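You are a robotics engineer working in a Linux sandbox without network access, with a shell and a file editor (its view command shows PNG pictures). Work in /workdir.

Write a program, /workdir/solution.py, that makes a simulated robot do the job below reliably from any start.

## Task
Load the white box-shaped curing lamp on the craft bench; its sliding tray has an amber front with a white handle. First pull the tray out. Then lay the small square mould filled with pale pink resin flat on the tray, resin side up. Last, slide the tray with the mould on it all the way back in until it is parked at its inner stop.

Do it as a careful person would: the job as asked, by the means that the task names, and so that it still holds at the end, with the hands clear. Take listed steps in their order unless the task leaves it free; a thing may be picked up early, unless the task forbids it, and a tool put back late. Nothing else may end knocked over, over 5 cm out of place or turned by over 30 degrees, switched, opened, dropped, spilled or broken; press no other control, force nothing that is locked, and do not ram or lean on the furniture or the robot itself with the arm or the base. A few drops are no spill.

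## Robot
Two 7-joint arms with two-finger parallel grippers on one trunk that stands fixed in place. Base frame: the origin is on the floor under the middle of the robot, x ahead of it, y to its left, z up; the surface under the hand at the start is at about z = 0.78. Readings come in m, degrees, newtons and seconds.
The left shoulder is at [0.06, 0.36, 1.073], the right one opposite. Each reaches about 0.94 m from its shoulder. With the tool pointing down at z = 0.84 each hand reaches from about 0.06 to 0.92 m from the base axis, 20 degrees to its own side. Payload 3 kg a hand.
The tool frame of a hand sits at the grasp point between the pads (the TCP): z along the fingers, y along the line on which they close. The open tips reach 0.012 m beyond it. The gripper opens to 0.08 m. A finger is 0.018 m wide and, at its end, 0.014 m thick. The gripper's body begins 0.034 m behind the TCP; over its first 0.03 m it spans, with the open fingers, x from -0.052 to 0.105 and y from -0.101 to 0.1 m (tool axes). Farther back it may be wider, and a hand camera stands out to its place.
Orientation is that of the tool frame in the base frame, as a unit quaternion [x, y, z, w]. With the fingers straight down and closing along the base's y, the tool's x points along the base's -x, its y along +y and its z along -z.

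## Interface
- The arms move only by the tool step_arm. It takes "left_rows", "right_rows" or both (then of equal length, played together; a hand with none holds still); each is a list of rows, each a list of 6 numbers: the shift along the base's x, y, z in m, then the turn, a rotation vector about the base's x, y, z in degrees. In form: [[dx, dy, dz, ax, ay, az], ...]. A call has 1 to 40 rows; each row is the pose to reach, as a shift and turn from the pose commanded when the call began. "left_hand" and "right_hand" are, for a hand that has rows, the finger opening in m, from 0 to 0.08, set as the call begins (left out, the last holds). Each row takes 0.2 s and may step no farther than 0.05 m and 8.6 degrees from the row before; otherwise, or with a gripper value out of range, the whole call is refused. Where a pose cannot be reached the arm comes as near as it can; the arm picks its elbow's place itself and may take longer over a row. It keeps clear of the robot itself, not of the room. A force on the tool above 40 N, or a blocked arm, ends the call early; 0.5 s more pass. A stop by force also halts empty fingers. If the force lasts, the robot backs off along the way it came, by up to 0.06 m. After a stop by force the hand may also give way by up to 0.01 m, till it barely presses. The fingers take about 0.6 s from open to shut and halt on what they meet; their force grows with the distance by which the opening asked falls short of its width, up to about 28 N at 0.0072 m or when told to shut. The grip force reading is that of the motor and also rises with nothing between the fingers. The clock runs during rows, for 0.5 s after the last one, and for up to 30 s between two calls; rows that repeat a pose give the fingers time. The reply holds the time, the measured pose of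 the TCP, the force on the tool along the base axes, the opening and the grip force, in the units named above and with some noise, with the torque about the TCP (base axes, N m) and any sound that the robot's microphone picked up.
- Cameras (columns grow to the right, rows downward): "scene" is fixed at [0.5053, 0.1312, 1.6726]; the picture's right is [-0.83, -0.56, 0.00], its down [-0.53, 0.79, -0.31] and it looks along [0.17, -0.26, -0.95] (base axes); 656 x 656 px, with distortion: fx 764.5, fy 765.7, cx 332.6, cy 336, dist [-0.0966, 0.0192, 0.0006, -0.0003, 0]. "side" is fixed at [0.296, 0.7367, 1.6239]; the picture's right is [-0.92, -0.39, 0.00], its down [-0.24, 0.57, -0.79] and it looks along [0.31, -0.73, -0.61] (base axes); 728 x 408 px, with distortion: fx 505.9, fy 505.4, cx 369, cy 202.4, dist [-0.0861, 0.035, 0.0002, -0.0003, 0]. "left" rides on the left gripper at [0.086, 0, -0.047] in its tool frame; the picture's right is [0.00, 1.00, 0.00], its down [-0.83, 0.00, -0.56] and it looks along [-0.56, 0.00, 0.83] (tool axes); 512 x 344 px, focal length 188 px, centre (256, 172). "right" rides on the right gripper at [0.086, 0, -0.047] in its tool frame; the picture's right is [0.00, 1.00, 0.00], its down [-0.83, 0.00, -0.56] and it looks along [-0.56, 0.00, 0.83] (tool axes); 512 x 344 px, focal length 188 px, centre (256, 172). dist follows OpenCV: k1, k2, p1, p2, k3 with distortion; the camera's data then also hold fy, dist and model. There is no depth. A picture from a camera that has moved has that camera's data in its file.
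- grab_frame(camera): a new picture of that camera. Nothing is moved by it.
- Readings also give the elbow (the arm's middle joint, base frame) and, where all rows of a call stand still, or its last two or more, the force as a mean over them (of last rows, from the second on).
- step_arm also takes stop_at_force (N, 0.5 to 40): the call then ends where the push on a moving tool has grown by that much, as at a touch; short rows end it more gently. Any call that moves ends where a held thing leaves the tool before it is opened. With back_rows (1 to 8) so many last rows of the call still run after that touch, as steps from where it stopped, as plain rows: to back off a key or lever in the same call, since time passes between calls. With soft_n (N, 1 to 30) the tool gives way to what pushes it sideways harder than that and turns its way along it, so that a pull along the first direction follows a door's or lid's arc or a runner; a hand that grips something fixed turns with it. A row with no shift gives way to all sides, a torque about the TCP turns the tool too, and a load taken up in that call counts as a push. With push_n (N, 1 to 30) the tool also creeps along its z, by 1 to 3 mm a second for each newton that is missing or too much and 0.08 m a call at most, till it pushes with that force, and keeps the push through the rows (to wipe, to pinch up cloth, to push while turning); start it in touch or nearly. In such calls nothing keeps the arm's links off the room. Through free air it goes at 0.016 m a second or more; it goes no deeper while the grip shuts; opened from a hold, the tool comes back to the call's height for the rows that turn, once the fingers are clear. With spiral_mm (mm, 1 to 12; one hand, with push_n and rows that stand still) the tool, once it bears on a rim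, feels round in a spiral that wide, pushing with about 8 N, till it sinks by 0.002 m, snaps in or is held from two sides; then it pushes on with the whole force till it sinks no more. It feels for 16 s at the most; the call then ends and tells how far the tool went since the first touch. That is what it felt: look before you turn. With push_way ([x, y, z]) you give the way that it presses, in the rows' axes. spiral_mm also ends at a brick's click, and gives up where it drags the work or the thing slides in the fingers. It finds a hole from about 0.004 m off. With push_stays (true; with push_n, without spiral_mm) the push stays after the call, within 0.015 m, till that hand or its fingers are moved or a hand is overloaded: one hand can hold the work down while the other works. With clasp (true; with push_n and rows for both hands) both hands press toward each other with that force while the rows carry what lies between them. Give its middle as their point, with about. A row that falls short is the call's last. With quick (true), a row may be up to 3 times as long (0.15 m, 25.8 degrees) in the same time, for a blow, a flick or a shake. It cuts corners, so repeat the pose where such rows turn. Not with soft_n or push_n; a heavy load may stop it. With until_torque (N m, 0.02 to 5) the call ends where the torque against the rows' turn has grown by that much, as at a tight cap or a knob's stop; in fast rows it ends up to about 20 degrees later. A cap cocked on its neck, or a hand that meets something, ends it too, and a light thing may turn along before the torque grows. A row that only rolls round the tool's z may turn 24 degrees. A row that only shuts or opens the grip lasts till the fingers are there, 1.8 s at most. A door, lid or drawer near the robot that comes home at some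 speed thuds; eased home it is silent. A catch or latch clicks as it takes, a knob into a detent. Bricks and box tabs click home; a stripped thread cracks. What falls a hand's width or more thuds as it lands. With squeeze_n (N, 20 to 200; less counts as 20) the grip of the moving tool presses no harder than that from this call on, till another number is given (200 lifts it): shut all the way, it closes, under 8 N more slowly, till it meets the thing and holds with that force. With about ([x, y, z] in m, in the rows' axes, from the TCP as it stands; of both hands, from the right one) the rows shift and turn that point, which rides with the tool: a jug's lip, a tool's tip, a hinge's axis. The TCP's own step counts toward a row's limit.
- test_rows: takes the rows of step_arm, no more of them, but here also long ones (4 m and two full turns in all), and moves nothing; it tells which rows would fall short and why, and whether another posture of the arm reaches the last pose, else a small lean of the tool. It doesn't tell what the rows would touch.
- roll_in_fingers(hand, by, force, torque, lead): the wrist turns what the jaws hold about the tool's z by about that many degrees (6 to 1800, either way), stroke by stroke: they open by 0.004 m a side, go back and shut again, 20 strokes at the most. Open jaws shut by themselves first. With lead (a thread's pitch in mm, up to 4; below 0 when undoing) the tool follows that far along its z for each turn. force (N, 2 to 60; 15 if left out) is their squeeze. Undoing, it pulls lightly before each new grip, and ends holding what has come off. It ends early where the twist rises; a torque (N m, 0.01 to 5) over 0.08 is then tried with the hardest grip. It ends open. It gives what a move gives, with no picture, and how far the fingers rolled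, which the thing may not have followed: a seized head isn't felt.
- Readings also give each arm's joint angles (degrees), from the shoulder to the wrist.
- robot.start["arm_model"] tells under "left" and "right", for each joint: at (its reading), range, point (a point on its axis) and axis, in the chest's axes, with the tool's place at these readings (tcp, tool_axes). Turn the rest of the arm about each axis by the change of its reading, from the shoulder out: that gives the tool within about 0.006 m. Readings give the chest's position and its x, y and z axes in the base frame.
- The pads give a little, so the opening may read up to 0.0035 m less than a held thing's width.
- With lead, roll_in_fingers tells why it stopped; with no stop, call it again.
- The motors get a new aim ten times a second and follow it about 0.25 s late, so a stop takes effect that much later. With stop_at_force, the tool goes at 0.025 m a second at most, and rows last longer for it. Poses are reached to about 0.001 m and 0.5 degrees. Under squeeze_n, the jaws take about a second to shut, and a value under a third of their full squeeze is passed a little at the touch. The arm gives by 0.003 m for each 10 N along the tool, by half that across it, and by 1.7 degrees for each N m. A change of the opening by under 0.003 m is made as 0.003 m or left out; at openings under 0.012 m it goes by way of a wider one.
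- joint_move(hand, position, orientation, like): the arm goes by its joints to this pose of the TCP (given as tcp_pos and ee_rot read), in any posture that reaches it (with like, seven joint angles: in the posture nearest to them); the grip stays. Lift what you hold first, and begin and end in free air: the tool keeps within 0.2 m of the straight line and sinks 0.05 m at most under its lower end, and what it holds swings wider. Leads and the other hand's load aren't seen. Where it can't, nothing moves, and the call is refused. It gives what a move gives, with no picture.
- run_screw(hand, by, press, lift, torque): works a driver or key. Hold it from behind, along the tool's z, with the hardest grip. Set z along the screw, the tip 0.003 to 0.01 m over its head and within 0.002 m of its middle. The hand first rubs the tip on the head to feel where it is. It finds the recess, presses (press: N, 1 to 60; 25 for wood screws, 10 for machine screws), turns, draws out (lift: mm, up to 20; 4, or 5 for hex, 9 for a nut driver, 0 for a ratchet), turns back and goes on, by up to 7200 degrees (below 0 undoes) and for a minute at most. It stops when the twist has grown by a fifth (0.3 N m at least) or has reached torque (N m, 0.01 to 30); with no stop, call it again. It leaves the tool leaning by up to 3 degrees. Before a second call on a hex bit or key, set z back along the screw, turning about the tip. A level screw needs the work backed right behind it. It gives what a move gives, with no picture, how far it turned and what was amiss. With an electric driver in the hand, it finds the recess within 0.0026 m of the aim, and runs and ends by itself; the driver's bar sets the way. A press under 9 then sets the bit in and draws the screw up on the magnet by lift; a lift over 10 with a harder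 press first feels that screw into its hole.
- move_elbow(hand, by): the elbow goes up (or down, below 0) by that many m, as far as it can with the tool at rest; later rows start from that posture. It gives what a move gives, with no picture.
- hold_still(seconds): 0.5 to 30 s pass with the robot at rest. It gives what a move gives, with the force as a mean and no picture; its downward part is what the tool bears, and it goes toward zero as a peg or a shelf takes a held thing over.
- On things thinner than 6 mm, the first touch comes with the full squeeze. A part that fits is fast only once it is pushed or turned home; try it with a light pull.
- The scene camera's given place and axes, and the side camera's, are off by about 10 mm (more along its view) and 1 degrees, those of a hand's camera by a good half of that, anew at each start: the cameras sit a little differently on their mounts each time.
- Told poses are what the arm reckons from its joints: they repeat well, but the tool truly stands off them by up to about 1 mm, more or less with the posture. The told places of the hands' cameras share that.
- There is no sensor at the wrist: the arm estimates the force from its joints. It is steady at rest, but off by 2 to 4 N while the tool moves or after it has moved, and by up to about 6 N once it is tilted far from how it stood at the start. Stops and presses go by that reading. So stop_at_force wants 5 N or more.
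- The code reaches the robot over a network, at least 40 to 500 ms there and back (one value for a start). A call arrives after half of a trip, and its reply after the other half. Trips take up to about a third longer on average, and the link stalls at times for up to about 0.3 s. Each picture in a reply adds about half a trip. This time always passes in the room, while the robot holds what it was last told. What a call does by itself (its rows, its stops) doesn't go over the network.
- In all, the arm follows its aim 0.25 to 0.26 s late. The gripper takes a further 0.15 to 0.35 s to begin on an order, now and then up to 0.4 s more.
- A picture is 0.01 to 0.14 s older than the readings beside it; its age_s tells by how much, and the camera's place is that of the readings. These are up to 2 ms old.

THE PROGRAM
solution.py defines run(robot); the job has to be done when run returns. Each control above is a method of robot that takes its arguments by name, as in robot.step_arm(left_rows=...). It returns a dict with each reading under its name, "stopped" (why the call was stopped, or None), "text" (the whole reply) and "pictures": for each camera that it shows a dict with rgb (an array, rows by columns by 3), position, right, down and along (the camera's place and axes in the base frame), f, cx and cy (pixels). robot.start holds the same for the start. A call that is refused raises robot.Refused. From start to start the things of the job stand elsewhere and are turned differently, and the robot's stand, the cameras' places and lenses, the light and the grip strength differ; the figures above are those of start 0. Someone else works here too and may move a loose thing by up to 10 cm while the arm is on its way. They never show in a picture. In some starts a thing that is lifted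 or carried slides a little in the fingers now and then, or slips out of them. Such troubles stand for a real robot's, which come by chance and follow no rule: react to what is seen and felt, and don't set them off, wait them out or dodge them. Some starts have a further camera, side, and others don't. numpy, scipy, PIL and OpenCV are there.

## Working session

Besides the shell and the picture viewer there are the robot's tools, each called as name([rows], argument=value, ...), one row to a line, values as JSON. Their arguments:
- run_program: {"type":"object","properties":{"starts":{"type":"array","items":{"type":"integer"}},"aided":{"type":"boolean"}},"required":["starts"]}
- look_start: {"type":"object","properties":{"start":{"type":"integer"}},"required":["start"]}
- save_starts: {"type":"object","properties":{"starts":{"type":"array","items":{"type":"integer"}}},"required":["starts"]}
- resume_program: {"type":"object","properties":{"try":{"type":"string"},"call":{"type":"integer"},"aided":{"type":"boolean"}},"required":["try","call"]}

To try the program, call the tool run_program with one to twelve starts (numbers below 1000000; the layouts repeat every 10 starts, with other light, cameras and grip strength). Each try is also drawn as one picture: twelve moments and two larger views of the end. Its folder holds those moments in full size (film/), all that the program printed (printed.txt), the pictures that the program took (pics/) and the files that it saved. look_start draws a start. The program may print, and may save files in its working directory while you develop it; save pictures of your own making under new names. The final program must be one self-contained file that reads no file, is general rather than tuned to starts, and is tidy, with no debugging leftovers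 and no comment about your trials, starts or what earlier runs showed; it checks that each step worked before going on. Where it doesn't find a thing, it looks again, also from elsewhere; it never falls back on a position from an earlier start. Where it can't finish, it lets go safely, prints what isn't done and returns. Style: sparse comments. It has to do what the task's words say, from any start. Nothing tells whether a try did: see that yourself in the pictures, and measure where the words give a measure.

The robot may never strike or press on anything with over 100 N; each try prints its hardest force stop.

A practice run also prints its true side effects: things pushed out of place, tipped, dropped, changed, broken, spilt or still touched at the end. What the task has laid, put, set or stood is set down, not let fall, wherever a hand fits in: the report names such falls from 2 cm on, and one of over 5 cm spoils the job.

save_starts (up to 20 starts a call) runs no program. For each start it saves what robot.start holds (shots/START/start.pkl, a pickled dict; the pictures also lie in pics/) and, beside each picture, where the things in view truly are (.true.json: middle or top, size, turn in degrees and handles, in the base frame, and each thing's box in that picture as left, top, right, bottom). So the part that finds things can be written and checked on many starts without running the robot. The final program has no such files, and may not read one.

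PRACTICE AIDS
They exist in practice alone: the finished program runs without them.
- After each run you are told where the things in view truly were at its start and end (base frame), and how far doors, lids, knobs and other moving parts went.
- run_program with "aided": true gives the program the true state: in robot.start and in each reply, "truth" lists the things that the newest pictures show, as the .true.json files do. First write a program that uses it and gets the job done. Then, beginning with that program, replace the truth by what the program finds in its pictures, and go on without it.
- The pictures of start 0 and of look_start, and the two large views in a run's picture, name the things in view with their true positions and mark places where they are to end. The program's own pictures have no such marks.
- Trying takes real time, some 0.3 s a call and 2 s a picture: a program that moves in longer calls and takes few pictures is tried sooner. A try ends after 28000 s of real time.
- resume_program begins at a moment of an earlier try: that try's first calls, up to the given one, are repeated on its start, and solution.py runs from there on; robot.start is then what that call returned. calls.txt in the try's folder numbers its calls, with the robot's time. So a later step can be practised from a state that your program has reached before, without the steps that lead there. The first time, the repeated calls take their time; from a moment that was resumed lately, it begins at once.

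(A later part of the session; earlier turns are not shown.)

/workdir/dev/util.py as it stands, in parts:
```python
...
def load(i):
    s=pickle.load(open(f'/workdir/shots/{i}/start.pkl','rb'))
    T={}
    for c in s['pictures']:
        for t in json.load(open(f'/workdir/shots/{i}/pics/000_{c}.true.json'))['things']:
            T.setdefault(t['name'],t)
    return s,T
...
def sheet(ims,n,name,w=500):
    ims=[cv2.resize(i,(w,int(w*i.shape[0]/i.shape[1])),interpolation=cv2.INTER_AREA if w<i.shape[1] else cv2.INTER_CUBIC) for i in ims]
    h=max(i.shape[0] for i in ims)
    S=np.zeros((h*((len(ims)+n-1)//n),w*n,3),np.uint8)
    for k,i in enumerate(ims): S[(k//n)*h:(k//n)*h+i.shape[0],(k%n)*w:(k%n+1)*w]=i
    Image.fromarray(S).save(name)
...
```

View /tmp/a.png

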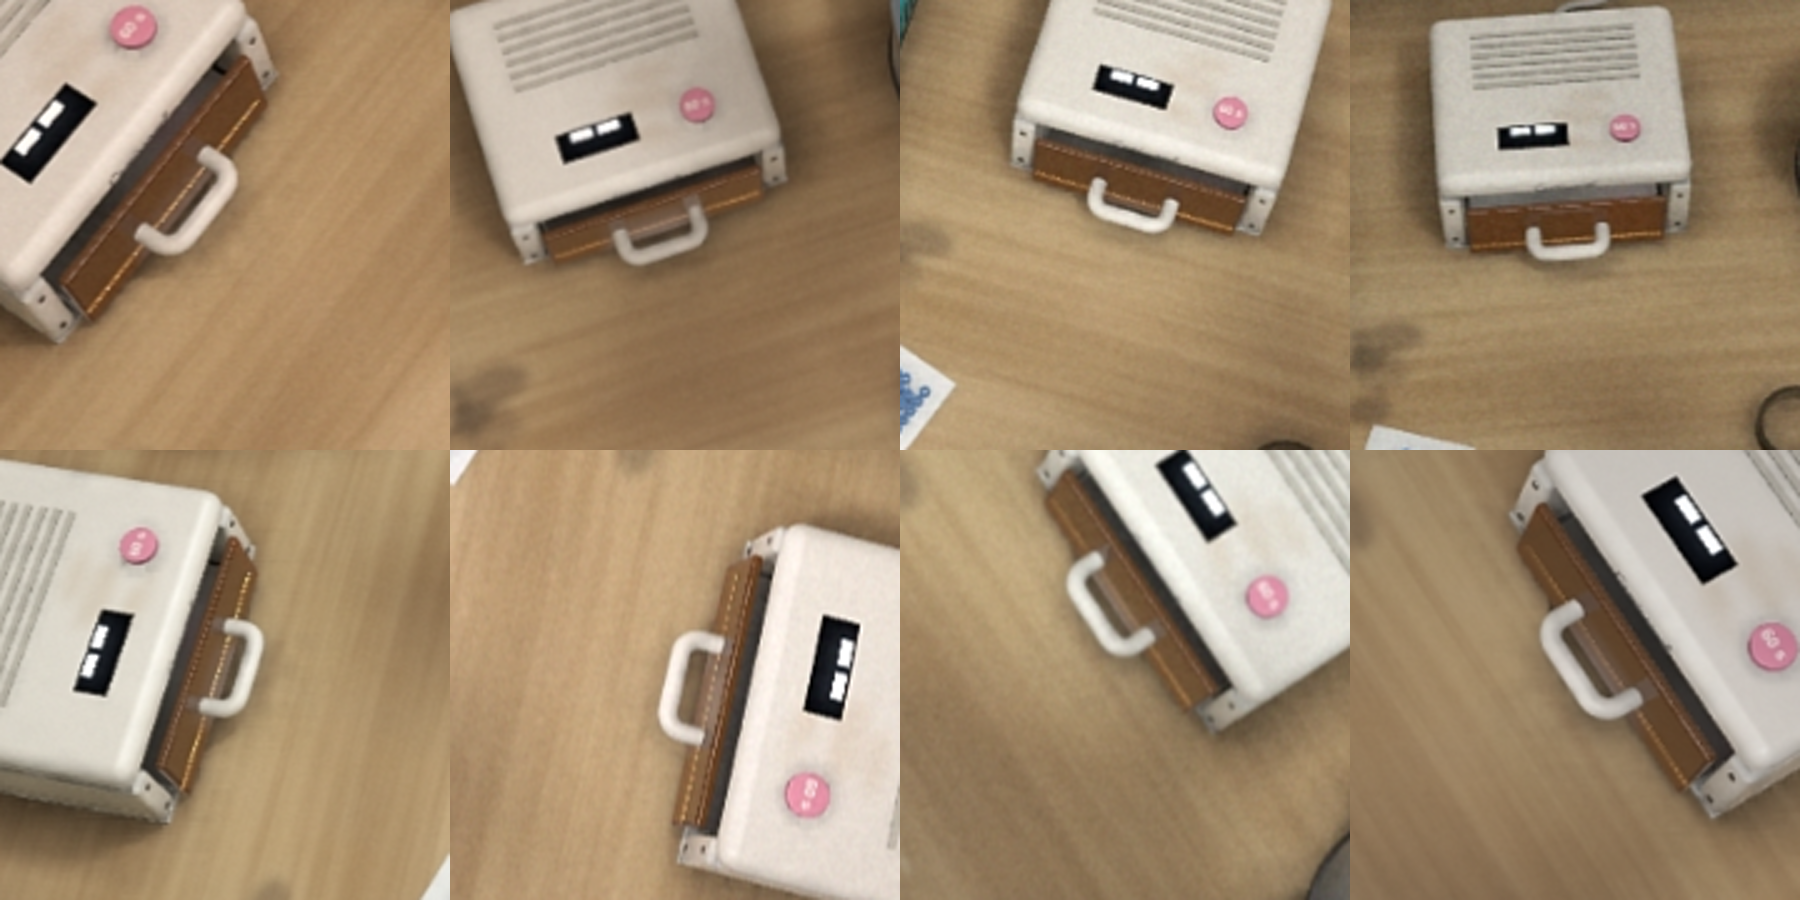

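View /tmp/b.png

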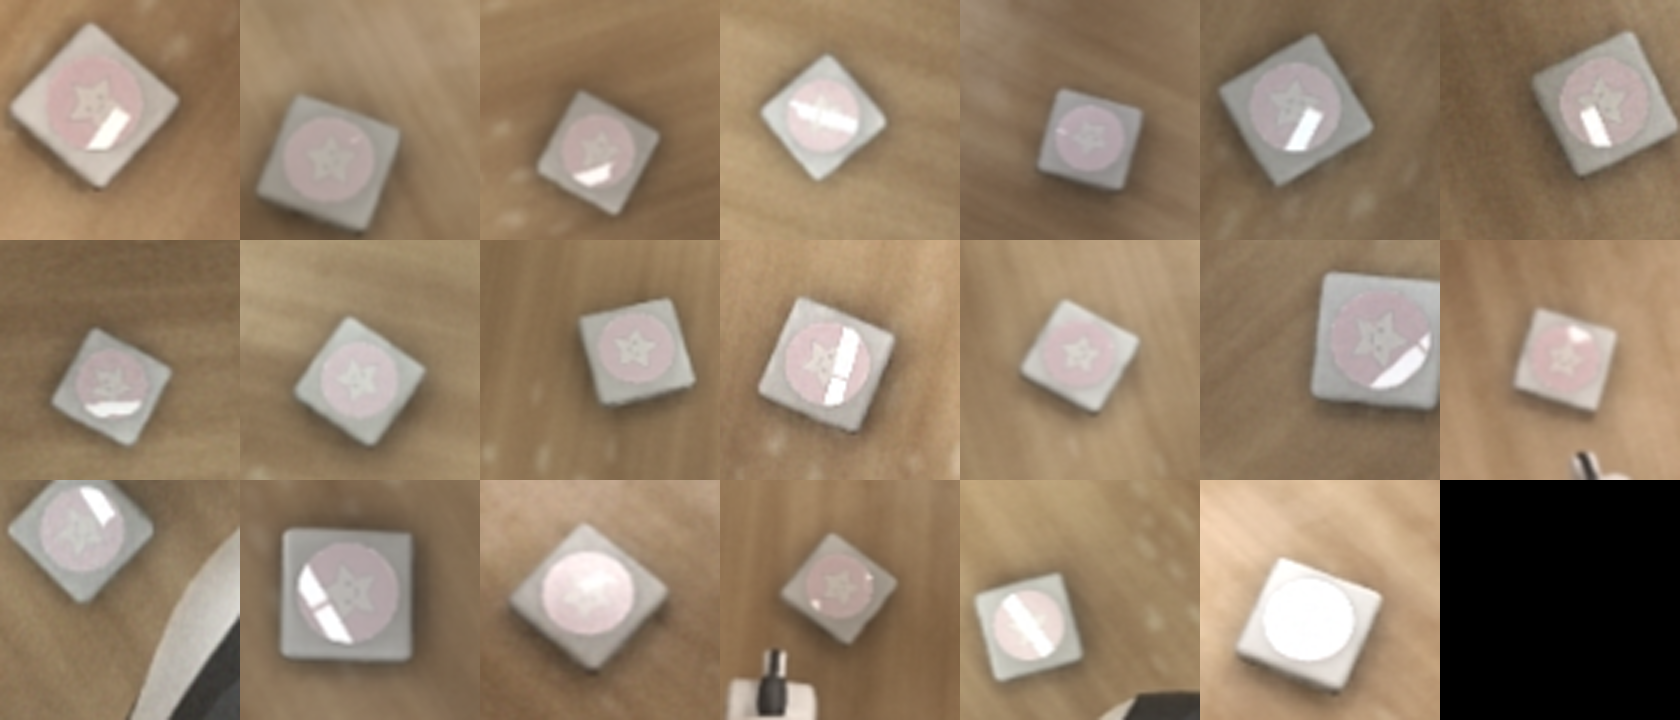

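```bash
cd /workdir; cat > dev/head.py <<'E'
import numpy as np, cv2, pickle
from scipy.spatial.transform import Rotation as Rot
np.set_printoptions(precision=4,suppress=True,linewidth=160)
def frame(tilt,yaw=0.0,flip=True):
    a=np.radians(tilt)
    z=np.array([np.sin(a),0,-np.cos(a)]); x=np.array([np.cos(a),0,np.sin(a)])*(1 if flip else -1)
    return Rot.from_euler('z',yaw,degrees=True)*Rot.from_matrix(np.c_[x,np.cross(z,x),z])
class A:
    def __init__(s,robot,hand):
        s.r=robot;s.h=hand;s.last=robot.start;s.shots=[]
    @property
    def p(s): return np.array(s.last[s.h+'_tcp_pos'])
    @property
    def R(s): return Rot.from_quat(s.last[s.h+'_ee_rot'])
    def rows(s,p,R=None,step=0.04):
        d=np.array(p)-s.p; w=np.zeros(3) if R is None else (R*s.R.inv()).as_rotvec(degrees=True)
        n=int(max(1,np.ceil(np.linalg.norm(d)/step),np.ceil(np.linalg.norm(w)/8)))
        return [list(map(float,np.r_[d,w]*k/n)) for k in range(1,n+1)]
    def go(s,p,R=None,step=0.04,grip=None,**k):
        k[s.h+'_rows']=s.rows(p,R,step)
        if grip is not None: k[s.h+'_hand']=grip
        s.last=s.r.step_arm(**k); s.show(); return s.last
    def show(s):
        l=s.last
        print(l['clock'],'pos',s.p,'F',l[s.h+'_force'],'T',l[s.h+'_torque'],'gap',l[s.h+'_finger_gap'],l[s.h+'_finger_force'],'q',l[s.h+'_joint angles'],'stop',l['stopped'],list(l.get('pictures',{})))
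    def shot(s,cams,tag=''):
        for c in cams:
            g=s.r.grab_frame(camera=c)
            s.shots.append(dict(cam=c,tag=tag,pic=g['pictures'][c],state={k:v for k,v in s.last.items() if k!='pictures'},truth=g.get('truth')))
        pickle.dump(s.shots,open('shots.pkl','wb'))
        return g
def thing(st,name):
    t=st['truth']
    if isinstance(t,dict): t=t.get('things',t)
    return [x for x in t if x['name']==name][0]
E
cat dev/head.py > solution.py; cat >> solution.py <<'E'
def run(robot):
    print(type(robot.start['truth']), str(robot.start['truth'])[:500])
    H=np.array(thing(robot.start,'curing tray')['handles'][0])
    a=A(robot,'right')
    r=a.go([0.55,-0.2,1.0],frame(0,90,False))
    print(r['text'])
    a.go([0.6,-0.1,0.98],frame(10,0))
    g=a.shot(['right','left','side','scene'],'hover')
    print(g.keys(), g['text'])
    a.go(H+[-0.15,0,0.12],frame(45))
    a.shot(['right','left','side','scene'],'far')
    for t in (20,30,35,40,45,50,55):
        print(t, robot.test_rows(right_rows=a.rows(H+[0.005,0,0],frame(t)))['text'])
    for t in (0,10,15,20,25,30,35):
        print('place',t, robot.test_rows(right_rows=a.rows(H+[-0.04,0,-0.01],frame(t)))['text'])
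    a.go(H+[-0.07,0,0.08],frame(45)); a.shot(['right'],'mid')
    a.go(H+[-0.10,0,0.05],frame(60)); a.shot(['right'],'mid2')
    a.go(H+[-0.07,-0.08,0.08],frame(55,20)); a.shot(['right'],'r')
    a.go(H+[-0.07,0.06,0.08],frame(55,0)); a.shot(['right'],'l')
    a.go(H+[-0.04,0,0.04],frame(45)); a.shot(['right','left','side','scene'],'near')
    a.go(H+[-0.02,0,0.02],frame(45)); a.shot(['right'],'near2')
E
```

```text
(no output)
```

run_program(starts=[0], aided=true)

```text
start 0: the program ran to its end; ended at 33 s after 40 calls; force stops 0; side effects: none; picture: runs/002_start0/film.png
truly, at the start (base frame, m): curing tray middle [0.944, -0.05, 0.797], slid to 0.0 (shut 0.0, open 0.115); filled resin mould middle [0.625, -0.04, 0.785], turned -98.0 degrees; rubber stamp middle [0.695, -0.36, 0.812], turned -112.0 degrees; brooch middle [0.692, -0.27, 0.785], turned -90.0 degrees; bangle middle [0.74, -0.2, 0.786], turned -90.0 degrees; heart bead board middle [0.702, 0.175, 0.783], turned -76.0 degrees; ink pad middle [0.78, -0.38, 0.787], turned -81.0 degrees; label roll middle [0.688, 0.32, 0.805], turned -90.0 degrees; label roll middle [0.738, 0.268, 0.805], turned -90.0 degrees; fish bead board middle [0.722, 0.075, 0.783], turned -109.0 degrees; order card middle [0.74, -0.5, 0.78], turned -90.0 degrees; heat press heat dial middle [0.832, 0.176, 0.838], turned to 0.0 degrees (shut 0.0, open 180.0); ultrasonic cleaner start button middle [0.864, -0.328, 0.828], slid to -0.0 (shut 0.0, open 0.002); spent label roll middle [0.698, 0.388, 0.805], turned -90.0 degrees; calculator clear key middle [0.689, -0.616, 0.798], slid to -0.0 (shut 0.0, open 0.002); heat press switch middle [0.824, 0.315, 0.83], turned to -0.0 degrees (shut 0.0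, open 20.0)
truly, at the end (base frame, m): curing tray middle [0.944, -0.05, 0.797], slid to 0.0 (shut 0.0, open 0.115); filled resin mould middle [0.625, -0.04, 0.785], turned -98.0 degrees; uv lamp start button middle [0.945, -0.095, 0.865], slid to -0.0 (shut 0.0, open 0.002); uv lamp middle [0.985, -0.05, 0.822], turned -90.0 degrees; fish bead board middle [0.722, 0.075, 0.783], turned -109.0 degrees; heat press heat dial middle [0.832, 0.176, 0.838], turned to 0.0 degrees (shut 0.0, open 180.0); ultrasonic cleaner middle [0.94, -0.3, 0.823], turned -90.0 degrees; ultrasonic cleaner lid middle [0.944, -0.3, 0.869], turned to -0.0 degrees (shut 0.0, open 100.0); uv lamp cord middle [1.127, -0.089, 0.807]; ultrasonic cleaner start button middle [0.864, -0.328, 0.828], slid to -0.0 (shut 0.0, open 0.002); heart bead board middle [0.702, 0.175, 0.783], turned -76.0 degrees; brooch middle [0.692, -0.27, 0.785], turned -90.0 degrees; heat press middle [0.933, 0.24, 0.821], turned -90.0 degrees; uv lamp plug middle [1.168, -0.11, 0.91], turned -90.0 degrees; heat press cord middle [1.124, 0.138, 0.807]; label roll middle [0.738, 0.268, 0.805], turned -90.0 degrees
truly, parts that move: curing tray slides from 0 (shut) to 115 (open) mm: 0 at the start, 0 to 0 on the way, 0 at the end; heat press heat dial turns from 0 (shut) to 180 (open) degrees: 0 at the start, 0 to 0 on the way, 0 at the end; ultrasonic cleaner start button slides from 0 (shut) to 2 (open) mm: -0 at the start, -0 to -0 on the way, -0 at the end; calculator clear key slides from 0 (shut) to 2 (open) mm: -0 at the start, -0 to -0 on the way, -0 at the end; heat press switch turns from 0 (shut) to 20 (open) degrees: -0 at the start, -0 to -0 on the way, -0 at the end; ultrasonic cleaner lid turns from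 0 (shut) to 100 (open) degrees: -0 at the start, -0 to -0 on the way, -0 at the end; uv lamp start button slides from 0 (shut) to 2 (open) mm: -0 at the start, -0 to -0 on the way, -0 at the end; heat press lid turns from 0 (shut) to 92 (open) degrees: 92 at the start, 92 to 92 on the way, 92 at the end
t_torque: [0.13, 0.24, -0.09]
right_finger_gap: 0.0799
right_finger_force: 0.0
right_joint angles: [11.4, -0.5, 6.8, 130.3, -0.3, 50.1, -72.0]
right_elbow: [0.136, -0.3349, 1.3899]
right joints allow a turn about the tool's z of: [190.0, -130.0]
chest position: [-0.0003, -0.0001, 1.0728]
chest axes: [[1.0, 0.0, 0.0], [0.0, 1.0, 0.0001], [0.0, -0.0001, 1.0]]
6.4 pos [ 0.5999 -0.0998  0.9798] F [0.1, -1.3, -2.0] T [0.09, 0.22, -0.04] gap 0.0799 0.0 q [12.6, 11.3, 14.2, 121.1, -11.4, 39.6, -145.1] stop None []
dict_keys(['stopped', 'text', 'taken', 'truth', 'pictures']) taken
10.5 pos [ 0.7302 -0.0502  0.9307] F [1.9, -4.1, -1.2] T [0.39, -0.14, 0.07] gap 0.0799 0.1 q [38.2, 34.4, -18.4, 102.4, -66.7, 9.2, -89.8] stop None []
20 right hand would fall short: row 5 (row 5: the arm is stretched; short by 0.019 m and 2.0 degrees; no clear posture reaches the last pose from here)
30 every row is in reach
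35 every row is in reach
40 every row is in reach
45 every row is in reach
50 every row is in reach
55 every row is in reach
place 0 right hand would fall short: row 6 (row 6: the arm is stretched; short by 0.024 m and 6.0 degrees; no clear posture reaches the last pose from here)
place 10 right hand would fall short: row 5 (row 5: the arm is stretched; short by 0.005 m and 1.0 degrees; no clear posture reaches the last pose from here; it does with the tool turned by [21.0, -21.0, 4.0] degrees about the base axes)
place 15 every row is in reach
place 20 every row is in reach
place 25 every row is in reach
place 30 every row is in reach
place 35 every row is in reach
19.3 pos [ 0.8118 -0.0505  0.8899] F [1.3, -2.3, -1.7] T [0.22, 0.16, 0.01] gap 0.0799 0.1 q [27.8, 49.3, -10.0, 83.2, -56.9, 10.9, -103.2] stop None []
21.5 pos [ 0.7808 -0.0506  0.8592] F [3.3, -3.9, -2.8] T [0.5, 0.03, 0.21] gap 0.0799 0.1 q [68.8, 84.0, -77.9, 83.6, -65.7, -22.6, -36.4] stop None []
23.9 pos [ 0.8113 -0.1309  0.8903] F [1.1, -3.6, -2.5] T [0.57, -0.02, 0.17] gap 0.0799 0.0 q [39.3, 59.4, -42.5, 89.2, -47.1, -32.5, -109.8] stop None []
26.1 pos [0.8103 0.0109 0.8903] F [1.8, -3.4, -1.4] T [0.29, 0.01, 0.05] gap 0.0799 0.1 q [53.7, 61.5, -40.7, 80.2, -32.8, 1.7, -101.5] stop None []
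27.9 pos [ 0.841  -0.0482  0.8511] F [1.4, -2.1, -1.7] T [0.23, 0.02, -0.04] gap 0.0799 0.0 q [34.1, 60.1, -19.9, 75.1, -33.0, 6.6, -118.5] stop None []
32.0 pos [ 0.8616 -0.0503  0.8293] F [1.6, -4.0, -1.5] T [0.18, -0.12, 0.07] gap 0.0799 0.0 q [31.0, 66.3, -17.4, 66.0, -31.5, 9.4, -120.6] stop None []
```

```bash
cd /workdir; ls runs/002_start0 runs/002_start0/pics; head -c 2500 runs/002_start0/printed.txt; cat runs/002_start0/calls.txt | head -20; cd dev; python3 -c "
from util import *
S=pickle.load(open('../runs/002_start0/shots.pkl','rb'))
sheet([s['pic']['rgb'] for s in S if s['cam']=='right'][:4],2,'/tmp/a.png',900)
sheet([s['pic']['rgb'] for s in S if s['cam']=='right'][4:],2,'/tmp/b.png',900)
sheet([s['pic']['rgb'] for s in S if s['cam'] in('left','side')],2,'/tmp/c.png',900)
for s in S:
  for t in s['truth']:
    if 'uv lamp' in t['name'] and s['tag']=='mid': print(t)
"
```

```text
runs/002_start0:
calls.txt
film
film.png
pics
printed.txt
shots.pkl
solution.py

runs/002_start0/pics:
000_left.json
000_left.png
000_right.json
000_right.png
000_scene.json
000_scene.png
000_side.json
000_side.png
004_right.json
004_right.png
005_left.json
005_left.png
006_side.json
006_side.png
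007_scene.json
007_scene.png
009_right.json
009_right.png
010_left.json
010_left.png
011_side.json
011_side.png
012_scene.json
012_scene.png
029_right.json
029_right.png
031_right.json
031_right.png
034_right.json
034_right.png
036_right.json
036_right.png
038_right.json
038_right.png
039_left.json
039_left.png
040_side.json
040_side.png
042_scene.json
042_scene.png
044_right.json
044_right.png
<class 'list'> [{'name': 'curing tray', 'centre': [0.944, -0.05, 0.797], 'handles': [[0.881, -0.05, 0.81]], 'moves': 'slides', 'axis': [-1.0, 0.0, 0.0], 'now': 0.0, 'shut_open': [0.0, 0.115]}, {'name': 'filled resin mould', 'centre': [0.625, -0.04, 0.785], 'size': [0.05, 0.05, 0.011], 'yaw': -98.0, 'tilt': 0, 'foot_top_z': [0.78, 0.791]}, {'name': 'rubber stamp', 'centre': [0.695, -0.36, 0.812], 'size': [0.045, 0.025, 0.064], 'yaw': -112.0, 'tilt': 0, 'foot_top_z': [0.78, 0.844]}, {'name': 'brooch', 'centre': 
3.1 pos [ 0.5503 -0.1997  1.0001] F [0.4, -0.7, -0.6] T [0.13, 0.24, -0.09] gap 0.0799 0.0 q [11.4, -0.5, 6.8, 130.3, -0.3, 50.1, -72.0] stop None []
clock: 3.1
left_tcp_pos: [0.5385, 0.1576, 1.07]
left_ee_rot: [0.0, 1.0, 0.0, 0.001]
left_force: [0.5, 0.1, 0.2]
left_torque: [0.08, 0.02, -0.03]
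left_finger_gap: 0.0799
left_finger_force: 0.1
left_joint angles: [18.2, -4.7, 4.6, 124.2, 0.4, 60.4, 22.7]
left_elbow: [0.1111, 0.336, 1.3951]
right_tcp_pos: [0.5503, -0.1997, 1.0001]
right_ee_rot: [0.709, -0.705, 0.002, 0.001]
right_force: [0.4, -0.7, -0.6]
right_torque: [0.13, 0.24, -0.09]
right_finger_gap: 0.0799
right_finger_force: 0.0
right_joint angles: [11.4, -0.5, 6.8, 130.3, -0.3, 50.1, -72.0]
right_elbow: [0.136, -0.3349, 1.3899]
right joints allow a turn about the tool's z of: [190.0, -130.0]
chest position: [-0.0003, -0.0001, 1.0728]
chest axes: [[1.0, 0.0, 0.0], [0.0, 1.0, 0.0001], [0.0, -0.0001, 1.0]]
6.4 pos [ 0.5999 -0.0998  0.9798] F [0.1, -1.3, -2.0] T [0.09, 0.22, -0.04] gap 0.0799 0.0 q [12.6, 11.3, 14.2, 121.1, -11.4, 39.6, -145.1] stop None []
dict_keys(['stopped', 'text', 'taken', 'truth', 'pictures']) taken
10.5 pos [ 0.7302 -0.0502  0.9307] F [1.9, -4.1, -1.2] T [0.39, -0.14, 0.07] gap 0.0799 0.1 q [38.2, 34.4, -18.4, 102.4, -66.7, 9.2, -89.8] stop None []
20 right hand would fall short: row 5 (row 5: the arm is stretched; short by 0.019 m and 2.0 degrees; no clear posture reaches the last pose from here)
30 every row is in reach
35 every row is in reach
40 every row is in reach
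45 every row is in reach
50 every row is in reach
55 every row is in reach
place 0 right hand would fall short: row 6 (row 6: the arm is stretched; short by 0.024 m and 6.0 degrees; no clear posture reaches the last pose from here)
place 10 right hand would fall short: row 5 (row 5: the arm is stretched; short by 0.005 m and 1.0 degrees; no clear posture reaches the last pose from here; it does with the tool turned by [21.0, -21.0, 4.0] degrees about the base a1 3.1 s step_arm
2 6.4 s step_arm
3 6.8 s grab_frame
4 7.3 s grab_frame
5 7.9 s grab_frame
6 8.4 s grab_frame
7 10.5 s step_arm
8 10.8 s grab_frame
9 11.3 s grab_frame
10 11.9 s grab_frame
11 12.4 s grab_frame
12 13.0 s test_rows
13 13.3 s test_rows
14 13.7 s test_rows
15 14.1 s test_rows
16 14.4 s test_rows
17 14.8 s test_rows
18 15.2 s test_rows
19 15.6 s test_rows
20 16.0 s test_rows
{'name': 'uv lamp start button', 'centre': [0.945, -0.095, 0.865], 'handles': [[0.945, -0.095, 0.867]], 'moves': 'slides', 'axis': [0.0, 0.0, -1.0], 'now': -0.0, 'shut_open': [0.0, 0.002]}
{'name': 'uv lamp', 'centre': [0.985, -0.05, 0.822], 'size': [0.18, 0.15, 0.084], 'yaw': -90.0, 'tilt': 0, 'foot_top_z': [0.78, 0.863]}
{'name': 'uv lamp cord', 'centre': [1.127, -0.089, 0.807], 'corners': [[1.158, -0.108, 0.874], [1.06, -0.05, 0.795], [1.06, -0.05, 0.795], [1.153, -0.119, 0.811]], 'top_z': 0.88}
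```

View /tmp/a.png

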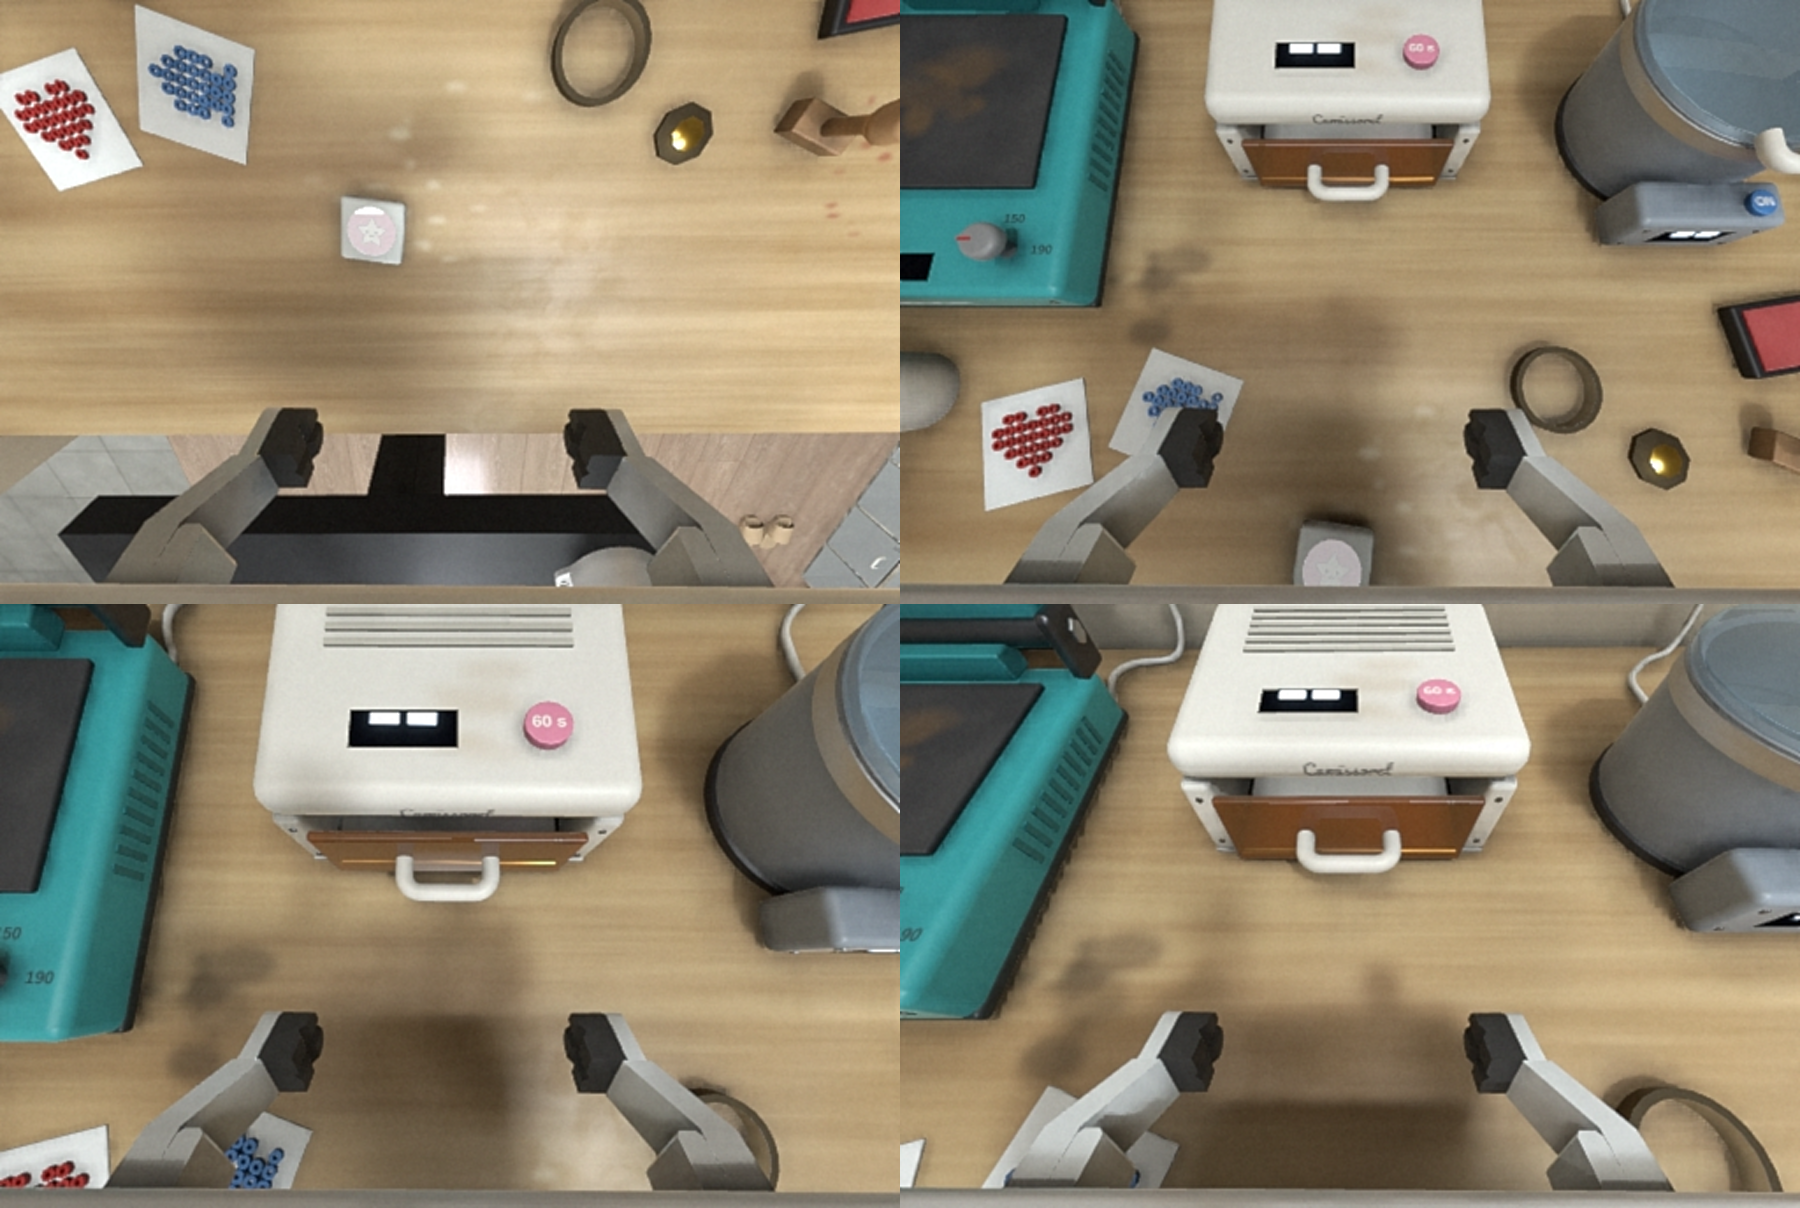

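View /tmp/b.png

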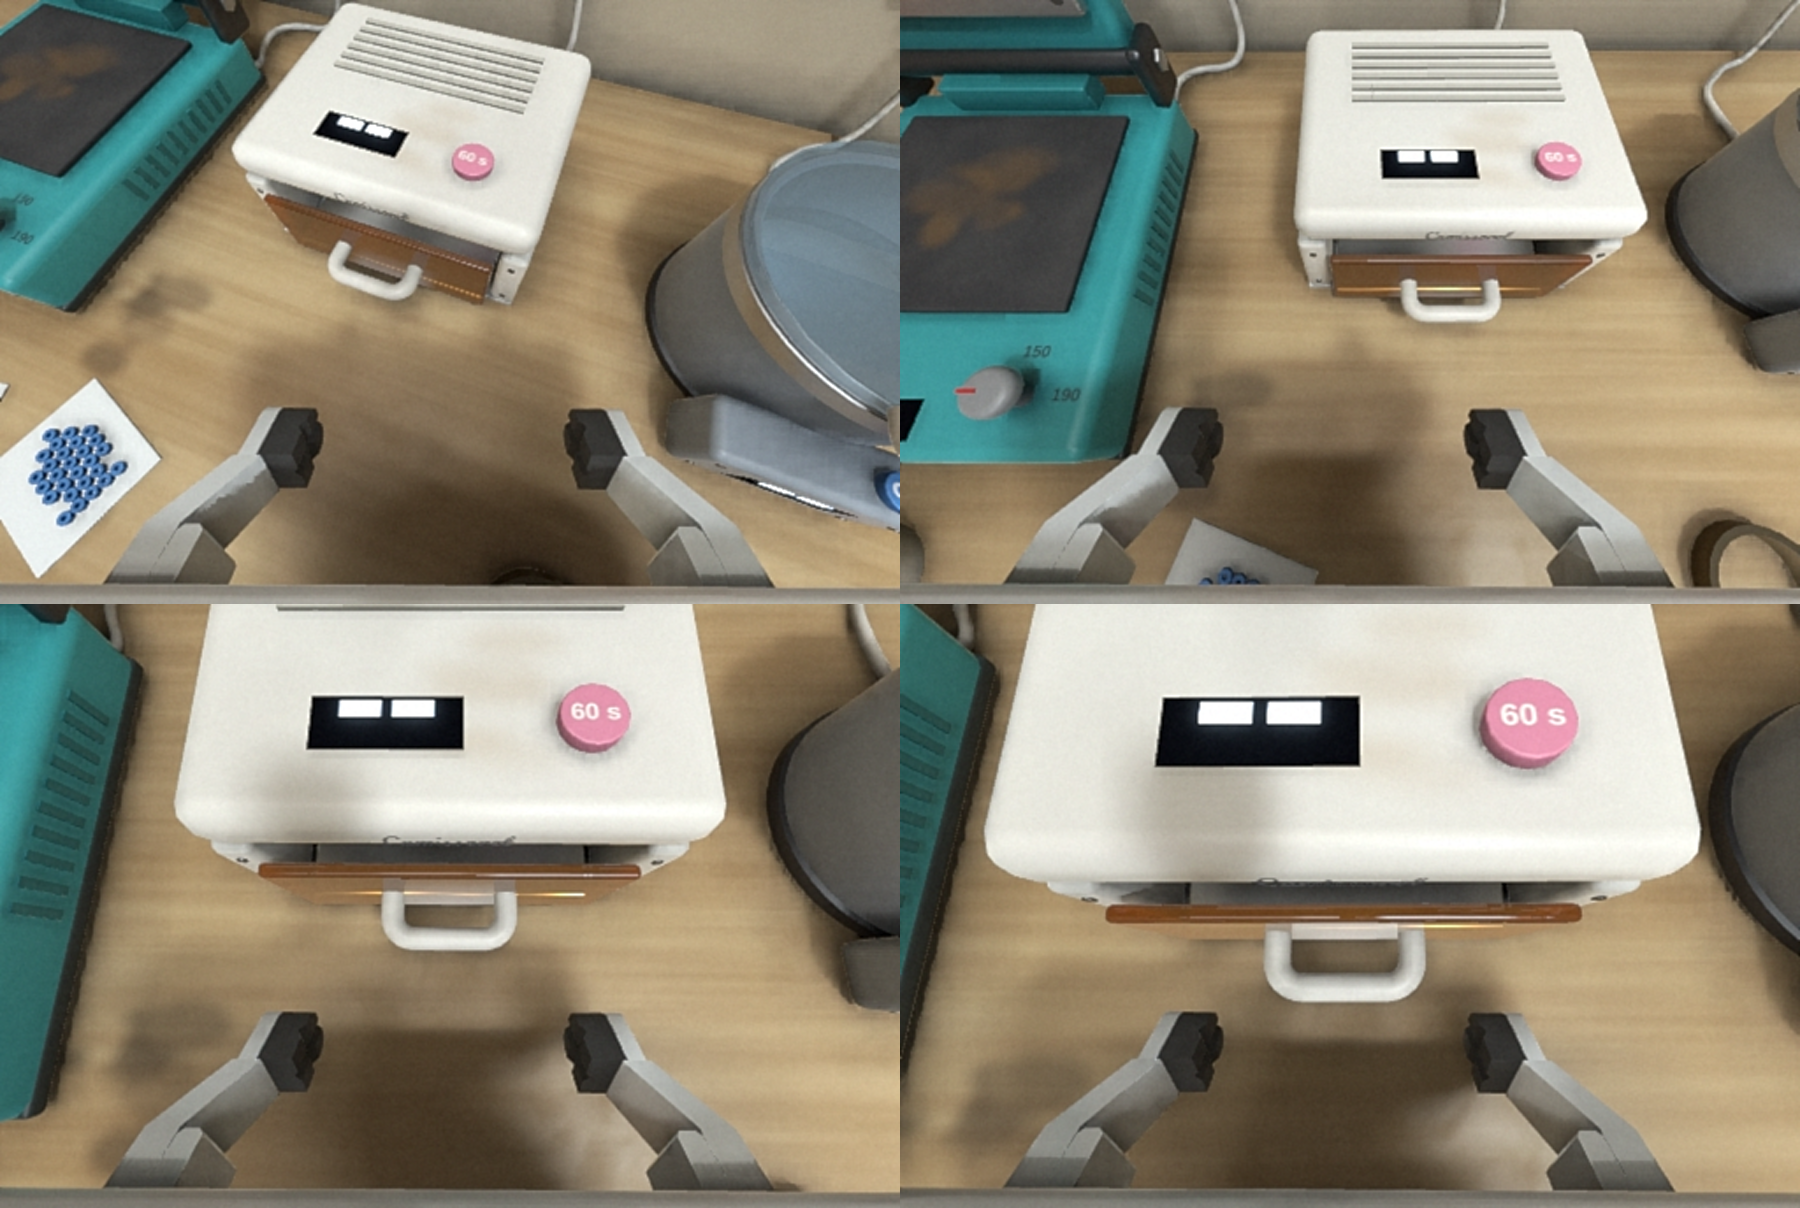

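View /tmp/c.png

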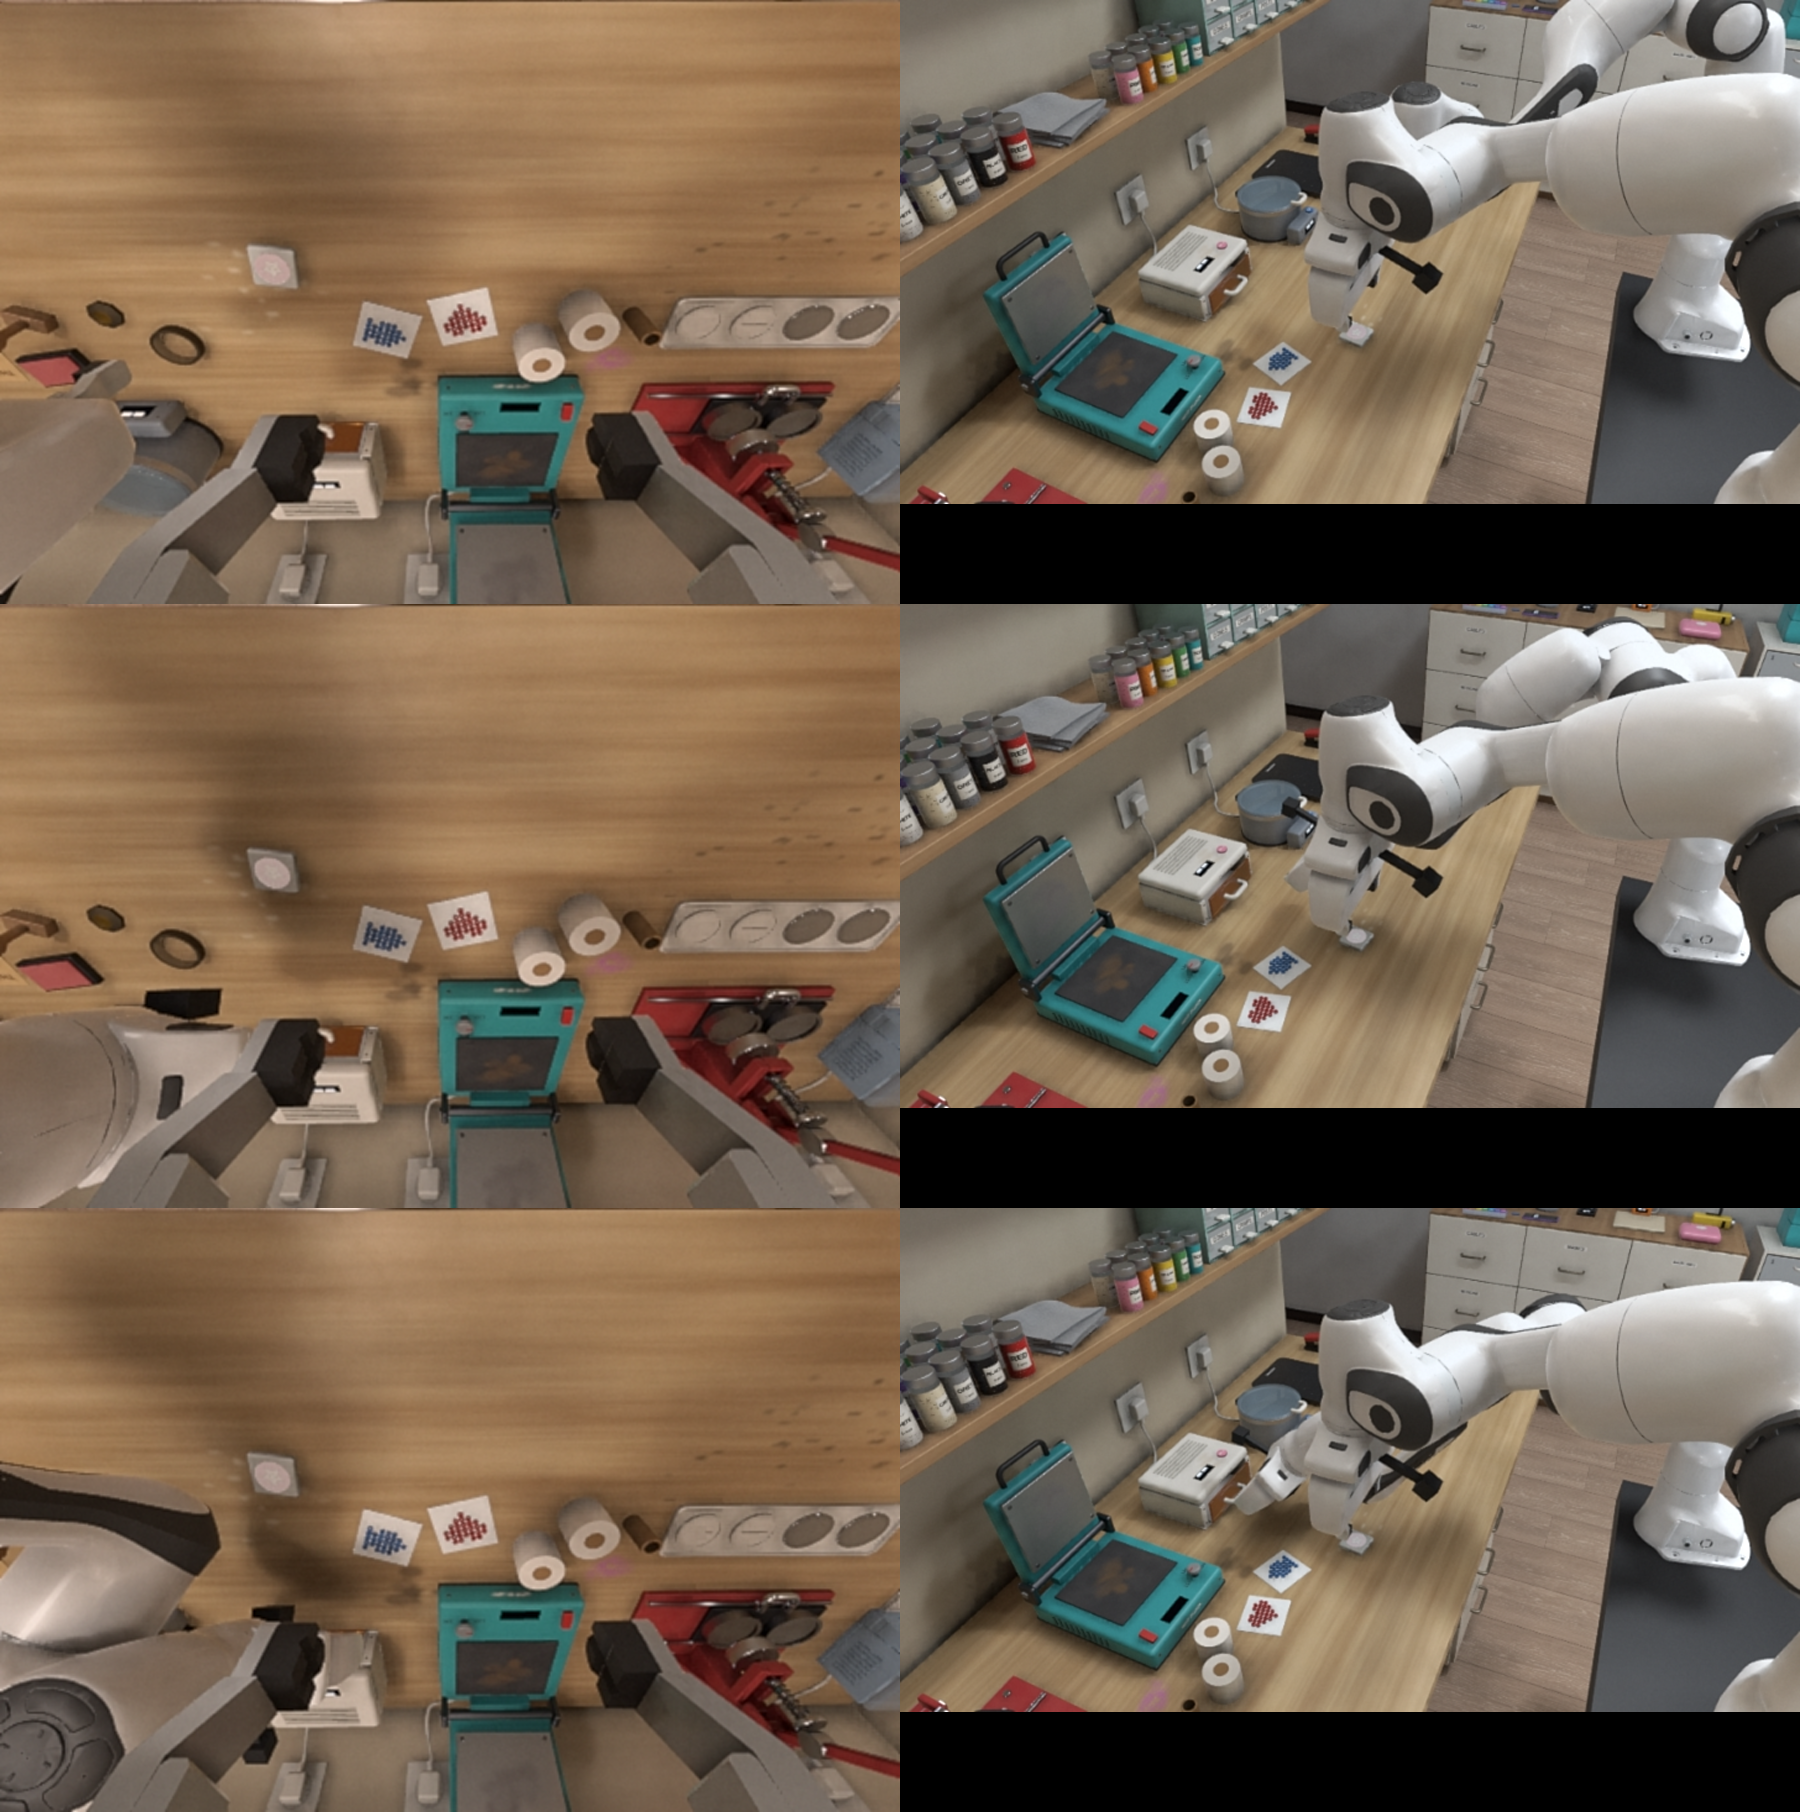

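```bash
cd /workdir; cat dev/head.py > solution.py; cat >> solution.py <<'E'
def run(robot):
    H=np.array(thing(robot.start,'curing tray')['handles'][0])
    a=A(robot,'right'); b=A(robot,'left')
    b.go([0.55,0.22,1.05],frame(50,-90,False))
    a.last=b.last
    a.go([0.55,-0.2,1.0],frame(0,90,False))
    a.go([0.55,-0.05,0.96],frame(0,0))
    a.shot(['left','side','scene'],'profile')
    a.go([0.55,-0.05,0.90],frame(0,0))
    a.shot(['left'],'profile')
    b.last=a.last
    b.go([0.55,0.35,1.05],frame(0,-90,False))
    b.go([0.6,0.35,1.05],frame(0,0,False))
    a.last=b.last
    a.go(H+[-0.15,0,0.12],frame(45))
    for g in (0.08,0.055,0.03,0.0,0.08):
        a.last=robot.step_arm(right_rows=[[0]*6]*5,right_hand=g); a.show(); a.shot(['right'],'gap')
    a.go(H+[-0.02,0,0.027],frame(45))
    a.go(H+[0.004,0,0.002],frame(45),step=0.01,stop_at_force=8)
    a.shot(['right','side'],'at')
    a.last=robot.step_arm(right_rows=[[0]*6]*6,right_hand=0.0); a.show(); a.shot(['right'],'grip')
    for k in range(13):
        a.last=robot.step_arm(right_rows=[[-0.005,0,0,0,0,0],[-0.01,0,0,0,0,0],[-0.01,0,0,0,0,0],[-0.01,0,0,0,0,0]]); a.show()
        if k%4==3: a.shot(['right'],'pull')
        if a.last['right_force'][0]>25: break
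    print(a.last['text'])
    a.last=robot.step_arm(right_rows=[[0]*6]*5,right_hand=0.08); a.show()
    a.go(a.p+[-0.03,0,0.04]); a.shot(['right','side','scene'],'open')
    a.go(H+[-0.1,0,0.08],frame(45)); a.shot(['right'],'open')
    a.go(H+[-0.06,0,0.08],frame(25)); a.shot(['right'],'open')
    a.go(H+[-0.12,-0.08,0.10],frame(45,20)); a.shot(['right'],'open')
    a.go(H+[-0.12,0.07,0.10],frame(45,0)); a.shot(['right'],'open')
    a.go(H+[-0.2,0,0.07],frame(60,0)); a.shot(['right','side','scene'],'open')
E
```

```text
(no output)
```

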